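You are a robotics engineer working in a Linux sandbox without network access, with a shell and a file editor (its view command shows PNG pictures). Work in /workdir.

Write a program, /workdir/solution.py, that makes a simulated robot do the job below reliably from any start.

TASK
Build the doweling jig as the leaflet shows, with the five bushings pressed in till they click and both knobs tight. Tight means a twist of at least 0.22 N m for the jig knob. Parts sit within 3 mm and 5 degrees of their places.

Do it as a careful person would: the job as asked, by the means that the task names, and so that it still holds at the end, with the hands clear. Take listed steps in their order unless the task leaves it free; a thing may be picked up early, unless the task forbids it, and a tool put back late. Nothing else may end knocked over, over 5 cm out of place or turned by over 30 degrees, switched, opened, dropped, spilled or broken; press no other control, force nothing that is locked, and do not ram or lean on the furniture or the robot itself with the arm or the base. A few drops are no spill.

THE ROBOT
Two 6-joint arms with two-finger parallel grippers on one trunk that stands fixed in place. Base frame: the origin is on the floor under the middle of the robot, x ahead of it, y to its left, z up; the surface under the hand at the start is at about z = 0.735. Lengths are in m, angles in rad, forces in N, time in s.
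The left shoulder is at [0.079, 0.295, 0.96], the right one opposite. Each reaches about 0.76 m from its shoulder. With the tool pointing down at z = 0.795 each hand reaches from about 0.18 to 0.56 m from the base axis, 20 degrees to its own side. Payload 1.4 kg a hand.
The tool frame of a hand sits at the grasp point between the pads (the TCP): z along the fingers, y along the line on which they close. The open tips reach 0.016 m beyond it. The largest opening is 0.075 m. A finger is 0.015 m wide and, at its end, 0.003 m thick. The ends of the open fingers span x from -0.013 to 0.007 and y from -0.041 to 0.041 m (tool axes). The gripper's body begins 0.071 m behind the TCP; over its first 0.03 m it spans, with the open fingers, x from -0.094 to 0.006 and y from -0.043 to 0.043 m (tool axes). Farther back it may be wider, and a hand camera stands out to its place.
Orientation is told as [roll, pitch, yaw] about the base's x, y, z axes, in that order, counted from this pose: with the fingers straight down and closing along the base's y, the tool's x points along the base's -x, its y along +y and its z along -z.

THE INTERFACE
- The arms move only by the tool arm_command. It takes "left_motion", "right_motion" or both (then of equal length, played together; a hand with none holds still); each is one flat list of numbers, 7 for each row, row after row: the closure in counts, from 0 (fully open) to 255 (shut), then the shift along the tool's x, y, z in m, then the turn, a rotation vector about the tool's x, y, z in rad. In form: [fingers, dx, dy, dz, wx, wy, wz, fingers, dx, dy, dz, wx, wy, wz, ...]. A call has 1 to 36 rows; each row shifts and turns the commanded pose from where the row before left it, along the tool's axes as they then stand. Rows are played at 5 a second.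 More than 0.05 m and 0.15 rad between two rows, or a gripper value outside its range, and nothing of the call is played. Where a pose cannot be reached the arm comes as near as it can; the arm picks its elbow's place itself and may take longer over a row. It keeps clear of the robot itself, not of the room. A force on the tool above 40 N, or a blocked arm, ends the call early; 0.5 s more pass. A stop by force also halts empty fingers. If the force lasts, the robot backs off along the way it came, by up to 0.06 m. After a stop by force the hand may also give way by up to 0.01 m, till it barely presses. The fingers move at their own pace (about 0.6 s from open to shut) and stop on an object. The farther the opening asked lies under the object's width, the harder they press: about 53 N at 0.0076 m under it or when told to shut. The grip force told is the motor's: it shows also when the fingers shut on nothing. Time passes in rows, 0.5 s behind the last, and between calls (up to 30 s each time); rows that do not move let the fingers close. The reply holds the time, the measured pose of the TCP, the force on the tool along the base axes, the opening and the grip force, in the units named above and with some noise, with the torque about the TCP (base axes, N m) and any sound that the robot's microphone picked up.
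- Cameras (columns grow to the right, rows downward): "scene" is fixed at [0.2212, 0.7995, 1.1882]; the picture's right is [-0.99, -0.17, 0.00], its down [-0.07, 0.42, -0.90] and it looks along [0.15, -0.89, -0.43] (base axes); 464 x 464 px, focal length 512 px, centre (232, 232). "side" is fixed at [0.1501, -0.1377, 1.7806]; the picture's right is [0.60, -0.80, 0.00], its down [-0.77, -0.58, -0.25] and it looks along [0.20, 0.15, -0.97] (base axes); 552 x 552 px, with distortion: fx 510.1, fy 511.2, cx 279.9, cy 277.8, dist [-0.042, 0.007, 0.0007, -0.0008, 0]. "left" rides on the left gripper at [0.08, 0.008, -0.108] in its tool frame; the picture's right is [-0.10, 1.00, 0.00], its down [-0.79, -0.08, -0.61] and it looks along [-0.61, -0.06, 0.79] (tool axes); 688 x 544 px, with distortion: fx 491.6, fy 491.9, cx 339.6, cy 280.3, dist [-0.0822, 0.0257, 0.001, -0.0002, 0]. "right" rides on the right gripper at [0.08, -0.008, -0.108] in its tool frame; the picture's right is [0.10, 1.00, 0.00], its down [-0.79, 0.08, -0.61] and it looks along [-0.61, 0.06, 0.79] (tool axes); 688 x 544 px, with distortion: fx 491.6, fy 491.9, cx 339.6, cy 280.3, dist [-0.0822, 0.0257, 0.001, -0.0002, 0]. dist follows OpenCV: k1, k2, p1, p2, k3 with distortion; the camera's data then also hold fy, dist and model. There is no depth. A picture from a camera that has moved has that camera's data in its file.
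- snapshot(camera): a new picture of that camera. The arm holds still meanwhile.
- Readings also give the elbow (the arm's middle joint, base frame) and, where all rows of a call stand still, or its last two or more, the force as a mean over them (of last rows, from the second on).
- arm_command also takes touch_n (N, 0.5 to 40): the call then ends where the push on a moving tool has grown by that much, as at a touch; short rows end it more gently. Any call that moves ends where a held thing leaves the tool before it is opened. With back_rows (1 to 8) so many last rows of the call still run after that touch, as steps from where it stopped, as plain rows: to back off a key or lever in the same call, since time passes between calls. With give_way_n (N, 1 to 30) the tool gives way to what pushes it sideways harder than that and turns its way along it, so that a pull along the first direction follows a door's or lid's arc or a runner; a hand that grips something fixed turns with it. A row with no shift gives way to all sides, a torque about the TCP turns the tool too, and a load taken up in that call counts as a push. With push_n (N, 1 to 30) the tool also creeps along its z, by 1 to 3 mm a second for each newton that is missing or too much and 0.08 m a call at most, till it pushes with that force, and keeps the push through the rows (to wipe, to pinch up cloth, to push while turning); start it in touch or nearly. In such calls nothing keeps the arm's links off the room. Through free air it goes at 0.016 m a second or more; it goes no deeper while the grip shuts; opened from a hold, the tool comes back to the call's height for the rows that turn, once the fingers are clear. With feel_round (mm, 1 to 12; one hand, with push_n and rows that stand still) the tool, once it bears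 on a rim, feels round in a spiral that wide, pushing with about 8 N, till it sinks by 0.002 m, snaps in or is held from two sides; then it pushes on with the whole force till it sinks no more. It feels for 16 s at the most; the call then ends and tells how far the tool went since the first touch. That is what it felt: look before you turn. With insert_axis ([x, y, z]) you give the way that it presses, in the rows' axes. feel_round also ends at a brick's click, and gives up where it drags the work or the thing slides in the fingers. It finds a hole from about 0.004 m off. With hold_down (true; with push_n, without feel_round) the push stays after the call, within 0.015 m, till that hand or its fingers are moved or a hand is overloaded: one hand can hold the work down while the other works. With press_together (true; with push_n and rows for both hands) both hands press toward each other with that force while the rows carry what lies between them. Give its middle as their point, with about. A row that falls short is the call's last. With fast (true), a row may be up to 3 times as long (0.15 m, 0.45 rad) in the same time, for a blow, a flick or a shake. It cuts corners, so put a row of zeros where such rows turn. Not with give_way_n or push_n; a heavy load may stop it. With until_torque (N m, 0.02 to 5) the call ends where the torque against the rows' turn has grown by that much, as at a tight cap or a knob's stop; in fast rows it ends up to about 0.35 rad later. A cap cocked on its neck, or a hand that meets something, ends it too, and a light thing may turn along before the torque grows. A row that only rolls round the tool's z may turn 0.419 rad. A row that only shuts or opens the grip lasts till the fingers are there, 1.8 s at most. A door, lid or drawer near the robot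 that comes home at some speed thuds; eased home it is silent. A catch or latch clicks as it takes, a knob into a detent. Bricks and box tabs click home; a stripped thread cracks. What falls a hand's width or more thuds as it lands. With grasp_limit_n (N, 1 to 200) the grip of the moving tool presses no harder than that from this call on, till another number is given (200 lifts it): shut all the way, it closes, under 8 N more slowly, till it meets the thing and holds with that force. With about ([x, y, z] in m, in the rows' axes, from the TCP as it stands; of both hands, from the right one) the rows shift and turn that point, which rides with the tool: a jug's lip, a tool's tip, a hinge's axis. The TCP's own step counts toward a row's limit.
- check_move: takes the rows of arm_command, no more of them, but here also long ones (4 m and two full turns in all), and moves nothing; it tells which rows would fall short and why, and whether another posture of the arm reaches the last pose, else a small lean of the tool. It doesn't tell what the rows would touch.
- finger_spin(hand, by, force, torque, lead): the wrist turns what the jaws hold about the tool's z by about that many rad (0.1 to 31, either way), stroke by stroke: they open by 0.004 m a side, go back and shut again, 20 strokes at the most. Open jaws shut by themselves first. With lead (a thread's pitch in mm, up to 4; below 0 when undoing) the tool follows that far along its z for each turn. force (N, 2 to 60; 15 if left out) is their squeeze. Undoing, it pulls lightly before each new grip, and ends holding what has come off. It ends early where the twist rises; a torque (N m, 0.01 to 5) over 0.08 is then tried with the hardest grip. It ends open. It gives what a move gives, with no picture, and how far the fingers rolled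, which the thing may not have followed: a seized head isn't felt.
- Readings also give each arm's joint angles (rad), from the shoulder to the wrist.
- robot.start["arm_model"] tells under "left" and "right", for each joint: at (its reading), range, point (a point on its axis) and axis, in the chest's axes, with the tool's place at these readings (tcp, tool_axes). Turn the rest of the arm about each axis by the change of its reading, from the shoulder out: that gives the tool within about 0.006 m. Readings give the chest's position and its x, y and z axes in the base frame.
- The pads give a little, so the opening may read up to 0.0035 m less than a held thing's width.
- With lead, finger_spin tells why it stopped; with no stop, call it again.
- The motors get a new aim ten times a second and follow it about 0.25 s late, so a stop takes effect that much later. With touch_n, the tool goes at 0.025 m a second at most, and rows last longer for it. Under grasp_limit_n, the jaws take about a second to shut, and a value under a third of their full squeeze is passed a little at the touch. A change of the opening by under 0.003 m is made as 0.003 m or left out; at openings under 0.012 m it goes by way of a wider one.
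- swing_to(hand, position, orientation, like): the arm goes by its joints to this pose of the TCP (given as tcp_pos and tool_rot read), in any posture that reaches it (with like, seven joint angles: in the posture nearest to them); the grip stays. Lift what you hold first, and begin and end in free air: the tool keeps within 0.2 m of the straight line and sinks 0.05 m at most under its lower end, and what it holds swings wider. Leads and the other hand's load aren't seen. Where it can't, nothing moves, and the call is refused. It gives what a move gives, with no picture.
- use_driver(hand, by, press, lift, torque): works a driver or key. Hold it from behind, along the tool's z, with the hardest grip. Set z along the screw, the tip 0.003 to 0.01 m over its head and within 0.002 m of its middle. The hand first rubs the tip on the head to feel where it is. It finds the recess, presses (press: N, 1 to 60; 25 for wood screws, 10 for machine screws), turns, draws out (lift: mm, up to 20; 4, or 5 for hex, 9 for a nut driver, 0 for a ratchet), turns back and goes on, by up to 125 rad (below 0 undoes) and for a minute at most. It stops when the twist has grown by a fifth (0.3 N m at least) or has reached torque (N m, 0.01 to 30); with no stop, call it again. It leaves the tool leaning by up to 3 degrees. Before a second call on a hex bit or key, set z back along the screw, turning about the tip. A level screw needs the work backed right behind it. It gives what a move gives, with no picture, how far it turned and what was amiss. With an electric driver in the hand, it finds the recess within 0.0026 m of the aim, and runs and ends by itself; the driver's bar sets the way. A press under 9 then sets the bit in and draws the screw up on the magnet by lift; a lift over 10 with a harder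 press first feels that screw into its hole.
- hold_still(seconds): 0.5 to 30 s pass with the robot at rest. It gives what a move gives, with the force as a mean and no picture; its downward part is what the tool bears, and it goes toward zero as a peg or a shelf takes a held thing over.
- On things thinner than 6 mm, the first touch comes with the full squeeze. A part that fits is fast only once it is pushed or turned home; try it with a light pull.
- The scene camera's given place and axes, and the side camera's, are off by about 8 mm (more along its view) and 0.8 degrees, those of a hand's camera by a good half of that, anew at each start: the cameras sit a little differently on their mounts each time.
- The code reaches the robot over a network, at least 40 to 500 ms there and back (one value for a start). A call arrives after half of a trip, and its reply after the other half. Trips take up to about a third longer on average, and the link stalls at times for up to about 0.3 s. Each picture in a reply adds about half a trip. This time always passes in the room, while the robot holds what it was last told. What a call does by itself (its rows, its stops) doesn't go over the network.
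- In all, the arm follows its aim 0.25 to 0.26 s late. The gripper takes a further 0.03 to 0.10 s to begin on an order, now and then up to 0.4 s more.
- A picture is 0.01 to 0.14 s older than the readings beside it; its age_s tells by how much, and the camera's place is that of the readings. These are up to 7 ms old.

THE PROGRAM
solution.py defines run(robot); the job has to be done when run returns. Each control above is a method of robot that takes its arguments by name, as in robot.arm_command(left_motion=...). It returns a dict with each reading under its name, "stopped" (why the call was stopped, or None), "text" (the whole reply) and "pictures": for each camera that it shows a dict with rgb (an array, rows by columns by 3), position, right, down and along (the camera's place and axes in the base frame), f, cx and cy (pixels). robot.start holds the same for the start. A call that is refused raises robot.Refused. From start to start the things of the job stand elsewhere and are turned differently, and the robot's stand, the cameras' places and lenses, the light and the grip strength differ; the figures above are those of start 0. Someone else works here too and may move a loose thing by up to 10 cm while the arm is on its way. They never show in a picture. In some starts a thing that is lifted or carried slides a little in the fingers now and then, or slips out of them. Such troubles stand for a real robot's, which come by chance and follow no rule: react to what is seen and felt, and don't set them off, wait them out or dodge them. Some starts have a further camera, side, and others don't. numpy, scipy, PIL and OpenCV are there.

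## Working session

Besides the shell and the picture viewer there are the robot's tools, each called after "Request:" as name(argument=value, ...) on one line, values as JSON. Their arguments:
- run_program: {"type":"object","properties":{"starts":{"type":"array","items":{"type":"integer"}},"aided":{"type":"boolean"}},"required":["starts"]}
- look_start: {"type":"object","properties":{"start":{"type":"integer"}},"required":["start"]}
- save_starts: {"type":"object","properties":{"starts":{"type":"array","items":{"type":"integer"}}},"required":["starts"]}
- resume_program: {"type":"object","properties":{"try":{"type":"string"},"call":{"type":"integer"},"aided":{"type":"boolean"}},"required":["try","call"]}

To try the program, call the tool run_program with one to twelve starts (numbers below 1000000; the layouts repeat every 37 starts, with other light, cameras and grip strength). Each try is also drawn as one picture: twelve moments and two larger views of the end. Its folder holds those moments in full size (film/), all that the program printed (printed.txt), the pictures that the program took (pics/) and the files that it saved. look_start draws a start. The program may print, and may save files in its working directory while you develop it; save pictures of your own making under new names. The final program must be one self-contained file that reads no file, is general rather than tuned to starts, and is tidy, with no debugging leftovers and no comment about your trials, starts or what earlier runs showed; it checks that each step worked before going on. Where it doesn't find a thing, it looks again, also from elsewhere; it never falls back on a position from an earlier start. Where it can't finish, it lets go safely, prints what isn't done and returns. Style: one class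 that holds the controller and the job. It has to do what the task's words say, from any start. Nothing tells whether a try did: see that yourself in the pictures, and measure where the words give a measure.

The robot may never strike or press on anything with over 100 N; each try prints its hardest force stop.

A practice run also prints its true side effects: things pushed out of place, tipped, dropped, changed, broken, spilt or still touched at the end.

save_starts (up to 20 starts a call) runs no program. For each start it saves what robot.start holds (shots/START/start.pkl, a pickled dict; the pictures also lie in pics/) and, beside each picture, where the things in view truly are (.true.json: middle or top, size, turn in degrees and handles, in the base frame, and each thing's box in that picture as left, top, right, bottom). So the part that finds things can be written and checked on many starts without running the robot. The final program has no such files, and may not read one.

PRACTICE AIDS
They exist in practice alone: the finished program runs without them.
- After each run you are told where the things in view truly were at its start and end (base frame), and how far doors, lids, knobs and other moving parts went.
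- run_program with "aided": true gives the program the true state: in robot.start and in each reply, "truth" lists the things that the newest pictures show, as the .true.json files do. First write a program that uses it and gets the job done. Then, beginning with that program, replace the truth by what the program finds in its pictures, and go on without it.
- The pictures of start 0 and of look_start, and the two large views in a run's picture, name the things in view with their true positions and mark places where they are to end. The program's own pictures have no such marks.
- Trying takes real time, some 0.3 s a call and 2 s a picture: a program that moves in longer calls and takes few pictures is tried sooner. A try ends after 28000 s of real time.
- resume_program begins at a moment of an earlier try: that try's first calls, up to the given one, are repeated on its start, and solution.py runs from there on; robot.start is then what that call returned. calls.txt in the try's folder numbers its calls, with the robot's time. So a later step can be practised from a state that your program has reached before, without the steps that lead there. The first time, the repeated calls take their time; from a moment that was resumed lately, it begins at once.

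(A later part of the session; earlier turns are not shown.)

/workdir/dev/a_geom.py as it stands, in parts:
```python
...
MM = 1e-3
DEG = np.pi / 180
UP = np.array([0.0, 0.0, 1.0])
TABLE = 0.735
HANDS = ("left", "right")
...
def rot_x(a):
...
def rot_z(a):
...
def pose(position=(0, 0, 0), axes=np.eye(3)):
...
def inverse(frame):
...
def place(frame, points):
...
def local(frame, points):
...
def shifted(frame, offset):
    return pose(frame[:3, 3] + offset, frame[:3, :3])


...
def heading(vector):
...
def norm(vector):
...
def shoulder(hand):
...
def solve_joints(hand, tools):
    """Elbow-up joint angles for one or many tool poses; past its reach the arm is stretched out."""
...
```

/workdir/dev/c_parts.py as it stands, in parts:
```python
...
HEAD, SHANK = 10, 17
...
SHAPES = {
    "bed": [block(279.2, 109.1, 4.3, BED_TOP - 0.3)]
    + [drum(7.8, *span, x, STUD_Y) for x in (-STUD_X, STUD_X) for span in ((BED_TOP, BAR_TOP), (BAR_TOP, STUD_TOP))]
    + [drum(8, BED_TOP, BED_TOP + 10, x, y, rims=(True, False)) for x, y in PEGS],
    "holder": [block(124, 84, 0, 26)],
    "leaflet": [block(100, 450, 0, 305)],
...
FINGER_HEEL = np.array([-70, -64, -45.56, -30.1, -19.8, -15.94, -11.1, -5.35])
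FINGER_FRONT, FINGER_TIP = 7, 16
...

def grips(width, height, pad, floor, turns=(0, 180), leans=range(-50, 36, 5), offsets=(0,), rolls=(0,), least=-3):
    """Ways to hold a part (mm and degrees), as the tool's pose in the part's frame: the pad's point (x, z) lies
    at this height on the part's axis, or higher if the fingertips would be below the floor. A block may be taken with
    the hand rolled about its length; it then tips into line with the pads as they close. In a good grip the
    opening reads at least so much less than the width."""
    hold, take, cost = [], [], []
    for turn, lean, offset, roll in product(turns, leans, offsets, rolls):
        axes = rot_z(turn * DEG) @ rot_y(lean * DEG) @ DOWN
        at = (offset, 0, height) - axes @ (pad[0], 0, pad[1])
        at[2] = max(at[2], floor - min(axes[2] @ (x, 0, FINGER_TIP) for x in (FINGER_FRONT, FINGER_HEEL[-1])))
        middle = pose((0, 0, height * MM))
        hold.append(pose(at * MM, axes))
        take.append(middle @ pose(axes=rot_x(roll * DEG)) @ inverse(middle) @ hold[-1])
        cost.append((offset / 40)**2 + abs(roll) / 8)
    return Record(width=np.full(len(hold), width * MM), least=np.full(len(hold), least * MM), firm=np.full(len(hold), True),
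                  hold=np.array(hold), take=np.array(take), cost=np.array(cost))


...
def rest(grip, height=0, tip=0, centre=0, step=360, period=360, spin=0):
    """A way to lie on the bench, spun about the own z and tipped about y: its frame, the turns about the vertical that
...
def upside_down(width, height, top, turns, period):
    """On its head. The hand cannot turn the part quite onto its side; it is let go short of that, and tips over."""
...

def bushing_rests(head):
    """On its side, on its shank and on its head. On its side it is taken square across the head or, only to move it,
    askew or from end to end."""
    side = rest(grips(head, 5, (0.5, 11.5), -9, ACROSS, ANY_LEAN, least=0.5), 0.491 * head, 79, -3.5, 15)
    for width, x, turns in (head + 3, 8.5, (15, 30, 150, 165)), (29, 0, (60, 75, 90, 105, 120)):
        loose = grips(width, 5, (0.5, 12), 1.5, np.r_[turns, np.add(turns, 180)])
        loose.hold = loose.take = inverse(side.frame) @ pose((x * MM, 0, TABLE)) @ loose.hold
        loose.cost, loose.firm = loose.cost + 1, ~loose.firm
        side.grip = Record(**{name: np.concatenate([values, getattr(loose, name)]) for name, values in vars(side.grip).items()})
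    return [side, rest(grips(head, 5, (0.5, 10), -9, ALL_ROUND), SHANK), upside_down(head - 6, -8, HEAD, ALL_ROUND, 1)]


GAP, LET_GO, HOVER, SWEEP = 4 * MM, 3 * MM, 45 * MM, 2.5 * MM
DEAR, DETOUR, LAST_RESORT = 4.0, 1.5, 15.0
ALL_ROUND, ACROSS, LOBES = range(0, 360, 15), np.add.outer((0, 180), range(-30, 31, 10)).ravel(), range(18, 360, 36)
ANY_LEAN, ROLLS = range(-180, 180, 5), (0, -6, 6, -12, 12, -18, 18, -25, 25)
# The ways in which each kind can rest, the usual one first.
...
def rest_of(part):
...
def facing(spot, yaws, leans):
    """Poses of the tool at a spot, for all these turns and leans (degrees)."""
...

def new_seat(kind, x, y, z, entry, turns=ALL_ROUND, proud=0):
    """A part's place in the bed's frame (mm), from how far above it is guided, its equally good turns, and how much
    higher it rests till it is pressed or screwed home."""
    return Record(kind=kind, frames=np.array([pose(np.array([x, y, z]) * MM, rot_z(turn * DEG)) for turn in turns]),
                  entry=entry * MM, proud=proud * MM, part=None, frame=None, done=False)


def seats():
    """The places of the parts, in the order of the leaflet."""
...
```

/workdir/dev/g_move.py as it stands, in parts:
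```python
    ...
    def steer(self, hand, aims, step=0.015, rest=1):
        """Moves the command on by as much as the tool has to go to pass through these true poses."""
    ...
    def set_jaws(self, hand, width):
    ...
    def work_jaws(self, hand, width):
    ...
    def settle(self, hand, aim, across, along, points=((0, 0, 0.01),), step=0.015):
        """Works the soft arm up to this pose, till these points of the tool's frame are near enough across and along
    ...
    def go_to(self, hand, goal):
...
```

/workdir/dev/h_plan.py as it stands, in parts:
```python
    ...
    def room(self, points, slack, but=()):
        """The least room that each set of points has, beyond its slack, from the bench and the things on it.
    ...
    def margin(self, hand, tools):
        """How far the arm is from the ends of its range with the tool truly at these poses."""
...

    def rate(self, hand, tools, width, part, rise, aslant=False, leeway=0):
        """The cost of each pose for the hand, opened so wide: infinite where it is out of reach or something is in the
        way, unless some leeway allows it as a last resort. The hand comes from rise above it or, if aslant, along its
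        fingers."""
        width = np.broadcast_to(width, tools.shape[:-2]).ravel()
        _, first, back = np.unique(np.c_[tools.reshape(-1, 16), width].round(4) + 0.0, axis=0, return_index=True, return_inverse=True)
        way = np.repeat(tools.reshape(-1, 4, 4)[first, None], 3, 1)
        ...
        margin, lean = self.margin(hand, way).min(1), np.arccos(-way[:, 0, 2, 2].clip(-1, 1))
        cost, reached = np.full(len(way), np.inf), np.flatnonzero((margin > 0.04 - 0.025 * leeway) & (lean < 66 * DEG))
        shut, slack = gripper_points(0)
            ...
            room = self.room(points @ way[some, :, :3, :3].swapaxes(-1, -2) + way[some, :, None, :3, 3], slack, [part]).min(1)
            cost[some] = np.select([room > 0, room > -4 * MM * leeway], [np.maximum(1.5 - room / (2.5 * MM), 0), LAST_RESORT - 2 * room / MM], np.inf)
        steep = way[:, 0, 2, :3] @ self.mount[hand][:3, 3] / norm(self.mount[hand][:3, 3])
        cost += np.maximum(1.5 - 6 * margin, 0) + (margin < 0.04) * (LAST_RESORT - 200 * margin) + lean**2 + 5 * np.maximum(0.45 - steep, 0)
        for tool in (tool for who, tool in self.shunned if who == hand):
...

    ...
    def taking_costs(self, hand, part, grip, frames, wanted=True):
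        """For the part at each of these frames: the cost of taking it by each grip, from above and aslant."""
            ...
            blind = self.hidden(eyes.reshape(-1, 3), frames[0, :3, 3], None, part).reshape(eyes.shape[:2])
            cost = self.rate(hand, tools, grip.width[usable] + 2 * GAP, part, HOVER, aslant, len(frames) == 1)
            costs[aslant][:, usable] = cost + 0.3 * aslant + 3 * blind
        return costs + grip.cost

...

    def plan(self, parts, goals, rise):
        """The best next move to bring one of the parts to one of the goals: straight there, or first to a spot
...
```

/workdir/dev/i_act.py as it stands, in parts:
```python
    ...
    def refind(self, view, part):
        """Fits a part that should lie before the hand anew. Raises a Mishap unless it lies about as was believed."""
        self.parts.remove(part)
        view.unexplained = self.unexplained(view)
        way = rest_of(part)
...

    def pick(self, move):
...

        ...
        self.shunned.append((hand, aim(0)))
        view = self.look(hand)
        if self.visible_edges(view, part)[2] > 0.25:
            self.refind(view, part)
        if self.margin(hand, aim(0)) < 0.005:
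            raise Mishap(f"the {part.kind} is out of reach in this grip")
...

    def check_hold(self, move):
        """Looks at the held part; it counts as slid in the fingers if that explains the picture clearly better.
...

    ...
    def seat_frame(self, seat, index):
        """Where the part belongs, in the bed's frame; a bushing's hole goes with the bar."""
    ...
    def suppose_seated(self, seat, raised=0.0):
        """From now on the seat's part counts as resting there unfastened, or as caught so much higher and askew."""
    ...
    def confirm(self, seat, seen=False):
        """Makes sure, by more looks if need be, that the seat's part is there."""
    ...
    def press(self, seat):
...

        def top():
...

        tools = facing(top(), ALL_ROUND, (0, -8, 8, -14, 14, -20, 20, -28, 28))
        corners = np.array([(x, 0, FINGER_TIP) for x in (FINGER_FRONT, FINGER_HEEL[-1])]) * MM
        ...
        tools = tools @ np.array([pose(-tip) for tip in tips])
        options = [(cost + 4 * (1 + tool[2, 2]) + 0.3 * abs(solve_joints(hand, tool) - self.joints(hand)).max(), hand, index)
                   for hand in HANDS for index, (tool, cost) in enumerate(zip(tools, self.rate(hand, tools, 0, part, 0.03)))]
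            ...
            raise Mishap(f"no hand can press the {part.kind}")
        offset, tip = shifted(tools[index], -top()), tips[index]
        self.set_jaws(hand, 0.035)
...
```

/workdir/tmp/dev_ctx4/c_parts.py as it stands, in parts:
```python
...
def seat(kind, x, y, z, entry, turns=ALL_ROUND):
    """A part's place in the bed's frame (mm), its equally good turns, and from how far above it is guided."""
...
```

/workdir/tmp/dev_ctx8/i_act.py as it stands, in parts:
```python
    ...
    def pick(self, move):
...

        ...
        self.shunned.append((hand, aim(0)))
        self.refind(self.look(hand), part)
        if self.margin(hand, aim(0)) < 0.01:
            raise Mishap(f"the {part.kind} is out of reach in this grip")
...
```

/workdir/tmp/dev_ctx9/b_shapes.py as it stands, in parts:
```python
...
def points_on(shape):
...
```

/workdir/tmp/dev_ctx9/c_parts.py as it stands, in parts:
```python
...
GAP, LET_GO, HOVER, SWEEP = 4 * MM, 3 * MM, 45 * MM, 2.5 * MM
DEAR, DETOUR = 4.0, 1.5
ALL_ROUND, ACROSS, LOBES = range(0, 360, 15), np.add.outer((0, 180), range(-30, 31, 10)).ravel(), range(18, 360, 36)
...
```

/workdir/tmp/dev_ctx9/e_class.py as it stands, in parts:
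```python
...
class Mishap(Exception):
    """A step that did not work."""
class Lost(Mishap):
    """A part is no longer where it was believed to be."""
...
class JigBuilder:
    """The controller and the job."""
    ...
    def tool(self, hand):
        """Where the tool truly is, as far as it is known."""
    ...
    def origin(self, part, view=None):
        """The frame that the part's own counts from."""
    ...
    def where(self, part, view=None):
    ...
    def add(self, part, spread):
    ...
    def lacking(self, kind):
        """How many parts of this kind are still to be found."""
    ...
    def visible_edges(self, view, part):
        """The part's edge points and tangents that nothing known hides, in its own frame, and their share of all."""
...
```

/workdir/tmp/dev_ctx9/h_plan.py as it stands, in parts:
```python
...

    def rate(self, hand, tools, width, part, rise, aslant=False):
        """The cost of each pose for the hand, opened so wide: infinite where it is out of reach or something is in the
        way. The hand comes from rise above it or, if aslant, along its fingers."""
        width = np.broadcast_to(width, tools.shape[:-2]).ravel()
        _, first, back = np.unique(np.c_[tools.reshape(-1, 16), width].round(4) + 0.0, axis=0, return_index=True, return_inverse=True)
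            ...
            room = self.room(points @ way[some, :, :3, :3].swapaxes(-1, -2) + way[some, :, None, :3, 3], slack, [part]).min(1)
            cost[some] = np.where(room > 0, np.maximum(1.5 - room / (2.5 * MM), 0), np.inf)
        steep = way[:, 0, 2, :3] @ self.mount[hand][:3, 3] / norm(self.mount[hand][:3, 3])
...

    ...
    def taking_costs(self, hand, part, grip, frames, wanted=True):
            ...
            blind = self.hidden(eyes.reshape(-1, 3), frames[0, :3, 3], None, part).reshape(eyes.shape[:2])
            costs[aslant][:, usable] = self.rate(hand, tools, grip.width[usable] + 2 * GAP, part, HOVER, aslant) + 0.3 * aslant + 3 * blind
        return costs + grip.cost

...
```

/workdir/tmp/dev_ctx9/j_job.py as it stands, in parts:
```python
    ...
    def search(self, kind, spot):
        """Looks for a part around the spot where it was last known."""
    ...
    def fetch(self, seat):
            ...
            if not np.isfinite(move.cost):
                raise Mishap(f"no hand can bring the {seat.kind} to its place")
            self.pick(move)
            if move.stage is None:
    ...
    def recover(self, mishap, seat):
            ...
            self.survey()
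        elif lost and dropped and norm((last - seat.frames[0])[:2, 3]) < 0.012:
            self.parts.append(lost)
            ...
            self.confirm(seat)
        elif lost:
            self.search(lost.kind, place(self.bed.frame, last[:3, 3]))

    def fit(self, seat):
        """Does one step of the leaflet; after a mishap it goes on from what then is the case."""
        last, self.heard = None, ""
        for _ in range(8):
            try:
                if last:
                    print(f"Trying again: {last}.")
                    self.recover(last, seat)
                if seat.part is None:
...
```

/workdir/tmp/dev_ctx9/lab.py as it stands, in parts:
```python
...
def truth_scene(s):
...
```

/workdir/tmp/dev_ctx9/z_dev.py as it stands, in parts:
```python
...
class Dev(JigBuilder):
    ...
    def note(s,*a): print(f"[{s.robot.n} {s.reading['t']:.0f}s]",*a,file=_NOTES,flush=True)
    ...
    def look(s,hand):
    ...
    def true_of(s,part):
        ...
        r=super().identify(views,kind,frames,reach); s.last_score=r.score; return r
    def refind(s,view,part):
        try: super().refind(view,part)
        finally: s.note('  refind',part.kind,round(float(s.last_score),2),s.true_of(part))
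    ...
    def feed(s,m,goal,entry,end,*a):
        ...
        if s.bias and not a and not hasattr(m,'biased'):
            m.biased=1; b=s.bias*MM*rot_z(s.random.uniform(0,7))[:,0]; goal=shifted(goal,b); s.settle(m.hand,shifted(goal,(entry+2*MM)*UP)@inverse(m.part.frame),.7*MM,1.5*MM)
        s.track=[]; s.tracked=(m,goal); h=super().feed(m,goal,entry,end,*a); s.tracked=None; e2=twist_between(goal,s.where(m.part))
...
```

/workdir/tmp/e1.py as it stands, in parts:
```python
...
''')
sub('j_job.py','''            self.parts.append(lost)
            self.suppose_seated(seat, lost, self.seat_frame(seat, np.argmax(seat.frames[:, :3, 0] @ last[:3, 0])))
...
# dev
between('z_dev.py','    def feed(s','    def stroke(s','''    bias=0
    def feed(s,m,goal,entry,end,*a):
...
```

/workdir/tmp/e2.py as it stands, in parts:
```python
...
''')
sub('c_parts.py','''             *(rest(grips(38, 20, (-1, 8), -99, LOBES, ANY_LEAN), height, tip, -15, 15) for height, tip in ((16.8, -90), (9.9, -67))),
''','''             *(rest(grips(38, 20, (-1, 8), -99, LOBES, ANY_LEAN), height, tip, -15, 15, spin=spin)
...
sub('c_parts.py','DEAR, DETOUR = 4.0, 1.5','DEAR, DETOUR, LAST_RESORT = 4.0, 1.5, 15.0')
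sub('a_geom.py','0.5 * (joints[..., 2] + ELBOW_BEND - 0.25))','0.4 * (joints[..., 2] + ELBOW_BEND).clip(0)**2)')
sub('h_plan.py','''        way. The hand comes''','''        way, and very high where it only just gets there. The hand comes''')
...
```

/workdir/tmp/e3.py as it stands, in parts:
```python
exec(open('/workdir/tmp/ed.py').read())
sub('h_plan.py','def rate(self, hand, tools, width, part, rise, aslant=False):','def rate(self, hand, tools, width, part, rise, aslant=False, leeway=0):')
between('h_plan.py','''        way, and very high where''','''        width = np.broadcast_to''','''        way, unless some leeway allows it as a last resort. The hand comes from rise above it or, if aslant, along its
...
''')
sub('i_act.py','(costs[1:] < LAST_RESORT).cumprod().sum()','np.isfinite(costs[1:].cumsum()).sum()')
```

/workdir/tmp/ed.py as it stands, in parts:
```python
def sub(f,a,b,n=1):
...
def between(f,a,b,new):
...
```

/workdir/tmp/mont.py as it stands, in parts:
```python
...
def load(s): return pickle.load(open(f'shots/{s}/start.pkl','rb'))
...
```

```bash
cd /workdir && cat > tmp/e4.py <<'E'
exec(open('/workdir/tmp/ed.py').read())
sub('c_parts.py','leans=range(-50, 36, 5), offsets','leans=range(-50, 36, 5), offsets')
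between('c_parts.py','def bushing_rests(','GAP, LET_GO','''def bushing_rests(head):
    """On its side, on its shank and on its head. On its side it is taken square across the head or, only to move it,
    by the shank, askew or from end to end."""
    side = rest(grips(head, 5, (0.5, 11.5), -9, ACROSS, ANY_LEAN, least=0.5), 0.491 * head, 79, -3.5, 15)
    others = [rest(grips(head - 6, -10, (0.5, 12), -99, ACROSS, ANY_LEAN), 0.491 * head, 79, -3.5).grip]
    for width, x, turns in (head + 3, 8.5, (15, 30, 150, 165)), (29, 0, (60, 75, 90, 105, 120)):
        others.append(grips(width, 5, (0.5, 12), 1.5, np.r_[turns, np.add(turns, 180)]))
        others[-1].hold = others[-1].take = inverse(side.frame) @ pose((x * MM, 0, TABLE)) @ others[-1].hold
    for loose in others:
        loose.cost, loose.firm = loose.cost + 1 + 4 * (loose is others[0]), ~loose.firm
        side.grip = Record(**{name: np.concatenate([values, getattr(loose, name)]) for name, values in vars(side.grip).items()})
    standing = rest(grips(head, 5, (0.5, 10), -9, ALL_ROUND, range(-55, 36, 5)), SHANK)
    return [side, standing, upside_down(head - 6, -8, HEAD, ALL_ROUND, 1)]


''')
E
python3 tmp/e4.py; export OMP_NUM_THREADS=1; cat > tmp/p3.py <<'E'
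exec(open('/workdir/dev/lab.py').read())
def built(s):
    J=truth_scene(s)
    for S in seats()[:5]:
        p=[p for p in J.parts if p.kind==S.kind and p.parent is None][0]; p.parent=J.bed; p.frame=S.frames[0]
    return J
for s,kind,xy in (3,'large bushing',(.725,.097)),(3,'medium bushing',(.718,-.223)),(28,'medium bushing',(.706,.006)):
    J=built(s)
    p=min(J.parts,key=lambda p:norm(p.frame[:2,3]-xy)); g=rest_of(p).grip; f0=p.frame.copy()
    for h in HANDS:
        inward=(shoulder(h)-f0[:3,3])*(1,1,0); inward/=norm(inward)
        for d in np.arange(-.021,.01,.003):
            p.frame=shifted(f0,inward*d); c=J.taking_costs(h,p,g,p.frame[None])
            if np.isfinite(c).any():
                i=np.unravel_index(c.argmin(),c.shape); t=p.frame@g.take[i[2]]
                print(s,kind,h,round(d*1000),'mm; lean',round(np.arccos(-t[2,2])/DEG),'roll',round(np.arcsin(t[2,1])/DEG),'w',g.width[i[2]],'aslant',i[0],'cost',round(c.min(),1),np.isfinite(c).sum(),'margin',J.margin(h,t).round(3))
    p.frame=f0
E
python3 tmp/p3.py
```

```text
3 large bushing left -15 mm; lean 55 roll 0 w 0.023 aslant 1 cost 14.4 3 margin 0.027
3 large bushing left -12 mm; lean 55 roll 0 w 0.023 aslant 0 cost 4.5 4 margin 0.045
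3 large bushing left -9 mm; lean 55 roll 0 w 0.023 aslant 0 cost 4.4 4 margin 0.064
3 large bushing left -6 mm; lean 55 roll 0 w 0.023 aslant 0 cost 4.3 6 margin 0.083
3 large bushing left -3 mm; lean 55 roll 0 w 0.023 aslant 0 cost 4.2 4 margin 0.101
3 large bushing left 0 mm; lean 55 roll 0 w 0.023 aslant 0 cost 4.1 5 margin 0.108
3 large bushing left 3 mm; lean 55 roll 0 w 0.023 aslant 0 cost 4.0 8 margin 0.127
3 large bushing left 6 mm; lean 50 roll 0 w 0.023 aslant 0 cost 3.9 8 margin 0.059
3 large bushing left 9 mm; lean 50 roll 0 w 0.023 aslant 0 cost 3.8 9 margin 0.077
3 medium bushing right -18 mm; lean 50 roll 0 w 0.029 aslant 0 cost 33.9 1 margin 0.035
3 medium bushing right -3 mm; lean 45 roll 0 w 0.029 aslant 1 cost 34.1 2 margin 0.028
3 medium bushing right 0 mm; lean 45 roll 0 w 0.029 aslant 1 cost 24.7 2 margin 0.047
3 medium bushing right 3 mm; lean 50 roll 0 w 0.029 aslant 1 cost 16.3 3 margin 0.02
3 medium bushing right 6 mm; lean 50 roll 0 w 0.029 aslant 1 cost 12.5 4 margin 0.039
3 medium bushing right 9 mm; lean 50 roll 0 w 0.029 aslant 0 cost 5.0 2 margin 0.057
28 medium bushing left 0 mm; lean 52 roll -10 w 0.014 aslant 0 cost 23.3 2 margin 0.021
28 medium bushing left 3 mm; lean 52 roll -10 w 0.014 aslant 1 cost 12.7 2 margin 0.04
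28 medium bushing left 6 mm; lean 52 roll -10 w 0.014 aslant 0 cost 12.3 4 margin 0.059
28 medium bushing left 9 mm; lean 54 roll -20 w 0.02 aslant 0 cost 9.0 4 margin 0.039
28 medium bushing right 9 mm; lean 54 roll 20 w 0.02 aslant 0 cost 19.6 2 margin 0.021
```

```bash
cd /workdir && cat > tmp/e5.py <<'E'
exec(open('/workdir/tmp/ed.py').read())
# drop the leeway again
sub('h_plan.py','aslant=False, leeway=0):','aslant=False):')
between('h_plan.py','''        way, unless some leeway''','''        width = np.broadcast_to''','''        way. The hand comes from rise above it or, if aslant, along its fingers."""
''')
sub('h_plan.py','(margin > 0.04 - 0.025 * leeway) & (lean','(margin > 0.035) & (lean')
sub('h_plan.py','''np.select([room > 0, room > -4 * MM * leeway], [np.maximum(1.5 - room / (2.5 * MM), 0), LAST_RESORT - 2 * room / MM], np.inf)''','''np.where(room > 0, np.maximum(1.5 - room / (2.5 * MM), 0), np.inf)''')
sub('h_plan.py',' (margin < 0.04) * (LAST_RESORT - 200 * margin) +','')
sub('h_plan.py','HOVER, aslant, len(frames) == 1)','HOVER, aslant)')
sub('c_parts.py','DEAR, DETOUR, LAST_RESORT = 4.0, 1.5, 15.0','DEAR, DETOUR = 4.0, 1.5')
sub('c_parts.py','''def new_seat(''','''def poking(leans, rolls=(0,)):
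    """Poses of the shut hand, so leaned and rolled (degrees), that have the fingertips' lowest point at the origin."""
    tools = np.concatenate([facing((0, 0, 0), ALL_ROUND, leans) @ pose(axes=rot_x(roll * DEG)) for roll in rolls])
    corners = np.array([(x, 0, FINGER_TIP) for x in (FINGER_FRONT, FINGER_HEEL[-1])]) * MM
    lowest = np.exp(-tools[:, 2, :3] @ corners.T / MM)
    return tools @ np.array([pose(-tip) for tip in lowest @ corners / lowest.sum(1, keepdims=True)])


def new_seat(''')
sub('a_geom.py','''    return pose(frame[:3, 3] + offset, frame[:3, :3])
''','''    return pose(offset) @ frame
''')
between('i_act.py','''        tools = facing(top(), ALL_ROUND''','''        options = [(cost + 4 * (1 + tool''','''        tools = shifted(poking((0, -8, 8, -14, 14, -20, 20, -28, 28)), top())
''')
sub('i_act.py','offset, tip = shifted(tools[index], -top()), tips[index]','offset, tip = shifted(tools[index], -top()), local(tools[index], top())')
sub('h_plan.py','''    def plan(self, parts''','''    def plan_push(self, part):
        """The hand, and its first and last pose, for the best way to push the part to where it is easier to take."""
        body, best = place(part.frame, points_on(part.shape)), (np.inf, None, None, None)
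        middle = np.r_[(body.min(0) + body.max(0))[:2] / 2, TABLE + 4 * MM]
        ways, tools = np.array([rot_z(turn * DEG)[:, 0] for turn in range(0, 360, 20)]), poking(range(-60, 31, 15), range(-40, 41, 20))
        frames = np.array([shifted(part.frame, PUSH * way) for way in ways])
        onward = np.min([self.taking_costs(hand, part, rest_of(part).grip, frames).min((0, 2)) for hand in HANDS], 0)
        for way, cost in zip(ways, np.minimum(onward, 12) + self.random.random(len(ways))):
            if self.room(np.array([body + share * PUSH * way + 0.02 * UP * 0 for share in (0.5, 1)]).clip((0, -1, TABLE + 0.004), None), MM, [part]).min() < 0:
                continue
            rear = middle + ((body - middle) @ way).min() * way
            first, last = shifted(tools, rear - 0.013 * way), shifted(tools, rear + (PUSH - 0.005) * way)
            for hand in HANDS:
                costs = cost + self.rate(hand, first, 0, None, 0.035)
                costs[np.isfinite(costs)] += self.rate(hand, last[np.isfinite(costs)], 0, part, 0.035)
                best = min(best, (costs.min(), hand, first[costs.argmin()], last[costs.argmin()]), key=lambda push: push[0])
        return best

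    def plan(self, parts''')
sub('c_parts.py','GAP, LET_GO, HOVER, SWEEP = 4 * MM, 3 * MM, 45 * MM, 2.5 * MM','GAP, LET_GO, HOVER, SWEEP, PUSH = np.array([4, 3, 45, 2.5, 40]) * MM')
E
python3 tmp/e5.py; export OMP_NUM_THREADS=1; cat > tmp/p4.py <<'E'
exec(open('/workdir/dev/lab.py').read())
def built(s):
    J=truth_scene(s)
    for S in seats()[:5]:
        p=[p for p in J.parts if p.kind==S.kind and p.parent is None][0]; p.parent=J.bed; p.frame=S.frames[0]
    return J
def show(J,p,tag):
    t0=time.time(); c,h,a,b=J.plan_push(p)
    if h: print(tag,h,round(c,1),'way',round(heading(b[:3,3]-a[:3,3])/DEG),'lean',round(np.arccos(-a[2,2])/DEG),'roll',round(np.arcsin(a[2,1])/DEG),solve_joints(h,a)/DEG,f'{time.time()-t0:.0f}s')
    else: print(tag,'none')
for s,kind,xy in (3,'medium bushing',(.718,-.223)),(28,'medium bushing',(.706,.006)):
    J=built(s)
    p=min(J.parts,key=lambda p:norm(p.frame[:2,3]-xy)); f0=p.frame.copy()
    for d in (-.01,0,.01,.02):
        p.frame=shifted(f0,(d,0,0)); show(J,p,(s,d))
J=JigBuilder.__new__(JigBuilder); vars(J).update(pickle.load(open('/workdir/runs/021_start11/cp632.pkl','rb')))
for p in J.parts: p.shape=SHAPES.get(p.kind,p.shape)
show(J,J.loose('small bushing')[0],11)
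E
python3 tmp/p4.py
```

```text
(3, -0.01) right 6.5 way -160 lean 42 roll 38 [   1.4    76.19  -38.19  -79.18   10.52 -100.85] 2s
(3, 0) right 5.8 way -100 lean 42 roll -38 [ 11.98  73.24 -37.53 -77.87   3.47  71.19] 2s
(3, 0.01) right 6.4 way -160 lean 40 roll 40 [  4.24  83.79 -57.87 -65.84  -2.73 -93.25] 1s
(3, 0.02) right 8.6 way -100 lean 42 roll -38 [  8.53  79.74 -51.46 -68.07  15.63  85.29] 1s
(28, -0.01) right 7.3 way 120 lean 42 roll -38 [ 25.97  82.93 -52.12 -73.07   1.27 114.03] 1s
(28, 0) left 9.6 way -120 lean 42 roll 38 [ -24.63   85.48  -57.44  -70.27   -2.17 -115.02] 1s
(28, 0.01) none
(28, 0.02) none
11 left 4.8 way 80 lean 25 roll -19 [-29.82  67.91 -37.21 -53.48 -10.12  29.21] 5s
```

```bash
cd /workdir && cat > tmp/e6.py <<'E'
exec(open('/workdir/tmp/ed.py').read())
between('h_plan.py','    def plan_push(','    def plan(self, parts','''    def plan_push(self, part):
        """The best way to push the part to where it is easier to take: its cost, the hand, its first pose and its shift."""
        body, best = place(part.frame, points_on(part.shape)), (np.inf, None, None, None)
        middle = np.r_[(body.min(0) + body.max(0))[:2] / 2, TABLE + 4 * MM]
        body[:, 2] = body[:, 2].clip(TABLE + 4 * MM)
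        ways = np.array([rot_z(turn * DEG)[:, 0] for turn in range(0, 360, 20)])
        tools, frames = poking(range(-60, 31, 15), (0, -20, 20, -38, 38, -48, 48, -56, 56)), shifted(part.frame, PUSH * ways)
        onward = np.min([self.taking_costs(hand, part, rest_of(part).grip, frames).min((0, 2)) for hand in HANDS], 0)
        for way, cost in zip(ways, np.minimum(onward, 12) + self.random.random(len(ways))):
            if self.room(np.array([body + share * PUSH * way for share in (0.5, 1)]), MM, [part]).min() > 0:
                first, shift = shifted(tools, middle + (((body - middle) @ way).min() - 0.013) * way), (PUSH + 0.008) * way
                for hand in HANDS:
                    costs = cost + self.rate(hand, first, 0, None, 0.035) + self.rate(hand, shifted(first, shift), 0, part, 0.035)
                    best = min(best, (costs.min(), hand, first[costs.argmin()], shift), key=lambda push: push[0])
        return best

''')
sub('h_plan.py','shifted(part.frame, PUSH * ways)','np.array([shifted(part.frame, PUSH * way) for way in ways])')
sub('i_act.py','''    def check_hold(self''','''    def push(self, part):
        """Pushes a part that no hand can take a little way along the bench, with the shut fingertips."""
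        cost, hand, first, shift = self.plan_push(part)
        if np.isfinite(cost):
            first = shifted(first, -part.frame[:3, 3])
            self.set_jaws(hand, 0.035)
            self.go_to(hand, shifted(first, part.frame[:3, 3] + 0.035 * UP))
            self.work_jaws(hand, 0.035)
            self.refind(self.look(hand), part)
            self.work_jaws(hand, 0)
            first = shifted(first, part.frame[:3, 3])
            self.shunned.append((hand, first))
            if self.settle(hand, shifted(first, 0.025 * UP), 2 * MM, 4 * MM) and self.settle(hand, first, 1.5 * MM, 1.5 * MM, step=5 * MM):
                self.steer(hand, [shifted(first, shift)], 3 * MM)
                part.frame = shifted(part.frame, 0.8 * shift)
        raise Lost(part, f"no hand could bring the {part.kind} from where it lay")

    def check_hold(self''')
sub('i_act.py','''        self.parts.remove(part)
        view.unexplained''','''        if self.visible_edges(view, part)[2] < 0.25:
            return
        self.parts.remove(part)
        view.unexplained''')
sub('i_act.py','''        view = self.look(hand)
        if self.visible_edges(view, part)[2] > 0.25:
            self.refind(view, part)
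''','''        self.refind(self.look(hand), part)
''')
sub('i_act.py','"""Fits a part that should lie before the hand anew. Raises','"""Fits a part that should lie before the hand anew, if enough of it is in view. Raises')
sub('j_job.py','''                raise Mishap(f"no hand can bring the {seat.kind} to its place")
''','''                self.push(self.loose(seat.kind)[self.random.integers(len(self.loose(seat.kind)))])
''')
between('j_job.py','''        elif lost and dropped and norm''','''    def fit(self''','''        elif lost:
            at_seat = norm((last - seat.frames[0])[:2, 3]) < 0.012
            if not (at_seat and dropped):
                self.search(lost.kind, place(self.bed.frame, last[:3, 3]))
            if at_seat and self.lacking(lost.kind):
                self.parts.append(lost)
                seat.part, seat.frame = lost, self.seat_frame(seat, np.argmax(seat.frames[:, :3, 0] @ last[:3, 0]))
                self.suppose_seated(seat)
                self.confirm(seat)

''')
sub('z_dev.py','''    def refind(s,view,part):
''','''    last_score=-1
    def plan_push(s,part):
        r=super().plan_push(part); s.note('plan_push',r[0],r[1],r[3],s.true_of(part)); return r
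    def holds_fast(s,hand):
        a=s.tool(hand)[2,3]; r=super().holds_fast(hand); s.note('  pull',r,f'{(s.tool(hand)[2,3]-a)/MM:.1f}',s.reading[hand+'_force'],s.true_of(s.carried.part),[(t['centre'],t['tilt']) for t in s.robot.truth or [] if t['name']=='jig bed']); return r
    def refind(s,view,part):
''')
sub('z_dev.py','.7*MM,1.5*MM)','.6*MM,1.5*MM)')
E
python3 tmp/e6.py; export OMP_NUM_THREADS=1; sed -i 's/c,h,a,b=J.plan_push(p)/c,h,a,b=J.plan_push(p); b=b if h is None else shifted(a,b)/' tmp/p4.py; python3 tmp/p4.py; sed -n 1,75p dev/j_job.py
```

```text
(3, -0.01) right 6.3 way -160 lean 40 roll 36 [   1.28   77.77  -42.88  -74.06   10.96 -100.38] 7s
(3, 0) right 5.6 way -100 lean 40 roll -36 [ 11.77  74.76 -42.01 -73.     4.25  71.48] 6s
(3, 0.01) right 6.7 way -120 lean 40 roll -36 [ 10.92  81.9  -56.74 -65.35   4.8   72.14] 5s
(3, 0.02) right 8.3 way -100 lean 50 roll -46 [ 12.41  75.26 -35.79 -89.21   0.54  70.63] 4s
(28, -0.01) right 6.8 way 120 lean 48 roll -48 [ 22.57  79.52 -43.53 -81.74  16.47 105.44] 2s
(28, 0) right 7.7 way 120 lean 56 roll -56 [ 21.57  80.02 -37.59 -96.11  19.25 103.62] 2s
(28, 0.01) right 9.1 way 120 lean 56 roll -56 [ 21.2   83.15 -44.37 -92.38  19.54 103.85] 2s
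(28, 0.02) right 13.1 way 120 lean 56 roll -56 [ 20.85  87.2  -53.03 -87.7   19.83 104.08] 2s
11 left 4.8 way 80 lean 25 roll -19 [-29.82  67.91 -37.21 -53.48 -10.12  29.21] 11s

    # ------------------------------------------------------------ the job

    def find_all(self):
        """Looks over the bench till the bed and all the parts are known."""
        while self.surveys < 3 and (len(self.tied) < 2 or any(self.lacking(seat.kind) for seat in self.seats)):
            self.survey()
        if len(self.tied) < 2:
            raise Mishap("the bed was not found")
        spots = [part.frame[:2, 3] for part in self.parts if part.kind != "leaflet"]
        self.bench_area = cv2.convexHull(np.array(spots, np.float32))

    def search(self, kind, spot):
        """Looks for a part around the spot where it was last known."""
        for offset in (0, 0), (0.1, 0.1), (0.1, -0.1), (-0.1, -0.1), (-0.1, 0.1):
            if self.lacking(kind):
                views = self.look_at(np.r_[spot[:2] + offset, TABLE], 0.2)
                if views:
                    self.find_large(views) if kind in FOOTPRINTS else self.find_small(views, 9, 12, 2)

    def fetch(self, seat):
        """Brings a part to its seat, by way of the bench where its first grip won't do."""
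        if not self.loose(seat.kind) and self.surveys < 7:
            self.survey(9)
        for _ in range(4):
            if not self.loose(seat.kind):
                raise Mishap(f"no {seat.kind} was found")
            lift = 6 * MM * (seat.kind in HEADS or seat.kind == "knob")
            goals = np.array([shifted(self.bed.frame @ frame, lift * UP) for frame in seat.frames])
            move = self.plan(self.loose(seat.kind), goals, seat.entry + 0.012 - lift)
            if not np.isfinite(move.cost):
                self.push(self.loose(seat.kind)[self.random.integers(len(self.loose(seat.kind)))])
            self.pick(move)
            if move.stage is None:
                self.insert(move, seat)
                if seat.kind == "knob":
                    self.start_knob(move, seat)
                return self.leave_seated(move, seat)
            self.put_down(move, move.stage)
        raise Mishap(f"no good grip on the {seat.kind} was found")

    def recover(self, mishap, seat):
        """Gets the hands empty and clear, and finds again what was lost; it may have dropped into the seat."""
        lost = getattr(mishap, "part", None)
        if lost and lost is not self.bed:
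            last, dropped = inverse(self.bed.frame) @ self.where(lost), lost.parent in HANDS
            self.parts = [part for part in self.parts if part is not lost]
            self.carried = None
        for hand in HANDS:
            if self.tool(hand)[2, 3] < TABLE + 0.15:
                self.relax(hand)
                self.rise(hand)
        if self.carried:
            self.put_down(self.carried, self.carried.origin)
        if lost is self.bed:
            self.loosen(self.bed, on_bench(0.06, 0.3))
            self.survey()
        elif lost:
            at_seat = norm((last - seat.frames[0])[:2, 3]) < 0.012
            if not (at_seat and dropped):
                self.search(lost.kind, place(self.bed.frame, last[:3, 3]))
            if at_seat and self.lacking(lost.kind):
                self.parts.append(lost)
                seat.part, seat.frame = lost, self.seat_frame(seat, np.argmax(seat.frames[:, :3, 0] @ last[:3, 0]))
                self.suppose_seated(seat)
                self.confirm(seat)

    def fit(self, seat):
        """Does one step of the leaflet; after a mishap it goes on from what then is the case."""
        last, self.heard = None, ""
        for _ in range(8):
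            try:
                if last:
                    print(f"Trying again: {last}.")
                    self.recover(last, seat)
```

```bash
cd /workdir && wc -l dev/*.py && cat mk.sh && cat dev/j_job.py
```

```text
   169 dev/a_geom.py
   124 dev/b_shapes.py
    72 dev/base.py
   232 dev/c_parts.py
   168 dev/d_image.py
    15 dev/e1.py
    30 dev/e2.py
    31 dev/e3.py
   265 dev/e_class.py
   217 dev/f_find.py
   160 dev/g_move.py
   134 dev/h_plan.py
   409 dev/i_act.py
   106 dev/j_job.py
    73 dev/lab.py
    40 dev/shapefit.py
   102 dev/vis0.py
     5 dev/x_bias.py
     6 dev/x_full.py
    12 dev/x_hyst.py
    16 dev/x_probe.py
    26 dev/x_servo.py
    14 dev/x_survey.py
    53 dev/x_try.py
   131 dev/z_dev.py
  2610 total
#!/bin/bash
# mk.sh [x_name]: core + dev helpers + experiment
cd /workdir; cat dev/[a-m]_*.py dev/z_dev.py dev/$1.py > solution.py; python3 -m py_compile solution.py

    # ------------------------------------------------------------ the job

    def find_all(self):
        """Looks over the bench till the bed and all the parts are known."""
        while self.surveys < 3 and (len(self.tied) < 2 or any(self.lacking(seat.kind) for seat in self.seats)):
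            self.survey()
        if len(self.tied) < 2:
            raise Mishap("the bed was not found")
        spots = [part.frame[:2, 3] for part in self.parts if part.kind != "leaflet"]
        self.bench_area = cv2.convexHull(np.array(spots, np.float32))

    def search(self, kind, spot):
        """Looks for a part around the spot where it was last known."""
        for offset in (0, 0), (0.1, 0.1), (0.1, -0.1), (-0.1, -0.1), (-0.1, 0.1):
            if self.lacking(kind):
                views = self.look_at(np.r_[spot[:2] + offset, TABLE], 0.2)
                if views:
                    self.find_large(views) if kind in FOOTPRINTS else self.find_small(views, 9, 12, 2)

    def fetch(self, seat):
        """Brings a part to its seat, by way of the bench where its first grip won't do."""
        if not self.loose(seat.kind) and self.surveys < 7:
            self.survey(9)
        for _ in range(4):
            if not self.loose(seat.kind):
                raise Mishap(f"no {seat.kind} was found")
            lift = 6 * MM * (seat.kind in HEADS or seat.kind == "knob")
            goals = np.array([shifted(self.bed.frame @ frame, lift * UP) for frame in seat.frames])
            move = self.plan(self.loose(seat.kind), goals, seat.entry + 0.012 - lift)
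            if not np.isfinite(move.cost):
                self.push(self.loose(seat.kind)[self.random.integers(len(self.loose(seat.kind)))])
            self.pick(move)
            if move.stage is None:
                self.insert(move, seat)
                if seat.kind == "knob":
                    self.start_knob(move, seat)
                return self.leave_seated(move, seat)
            self.put_down(move, move.stage)
        raise Mishap(f"no good grip on the {seat.kind} was found")

    def recover(self, mishap, seat):
        """Gets the hands empty and clear, and finds again what was lost; it may have dropped into the seat."""
        lost = getattr(mishap, "part", None)
        if lost and lost is not self.bed:
            last, dropped = inverse(self.bed.frame) @ self.where(lost), lost.parent in HANDS
            self.parts = [part for part in self.parts if part is not lost]
            self.carried = None
        for hand in HANDS:
            if self.tool(hand)[2, 3] < TABLE + 0.15:
                self.relax(hand)
                self.rise(hand)
        if self.carried:
            self.put_down(self.carried, self.carried.origin)
        if lost is self.bed:
            self.loosen(self.bed, on_bench(0.06, 0.3))
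            self.survey()
        elif lost:
            at_seat = norm((last - seat.frames[0])[:2, 3]) < 0.012
            if not (at_seat and dropped):
                self.search(lost.kind, place(self.bed.frame, last[:3, 3]))
            if at_seat and self.lacking(lost.kind):
                self.parts.append(lost)
                seat.part, seat.frame = lost, self.seat_frame(seat, np.argmax(seat.frames[:, :3, 0] @ last[:3, 0]))
                self.suppose_seated(seat)
                self.confirm(seat)

    def fit(self, seat):
        """Does one step of the leaflet; after a mishap it goes on from what then is the case."""
        last, self.heard = None, ""
        for _ in range(8):
            try:
                if last:
                    print(f"Trying again: {last}.")
                    self.recover(last, seat)
                if seat.part is None:
                    self.fetch(seat)
                if seat.kind in HEADS:
                    self.press(seat)
                if seat.kind == "knob":
                    self.screw_down(seat)
                seat.done = True
                return
            except Mishap as mishap:
                last = mishap
        raise last

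    def build(self):
        try:
            self.find_all()
            for seat in self.seats:
                self.fit(seat)
        except Mishap as mishap:
            print(f"Stopped: {mishap}.")
        with suppress(Mishap):
            if self.carried:
                self.put_down(self.carried, self.carried.origin)
        for hand in HANDS:
            with suppress(Mishap):
                self.park(hand)
        undone = [seat.kind for seat in self.seats if not seat.done]
        print("Not done: " + ", ".join(undone) + "." if undone else "The jig is built.")


def run(robot):
    JigBuilder(robot).build()
```

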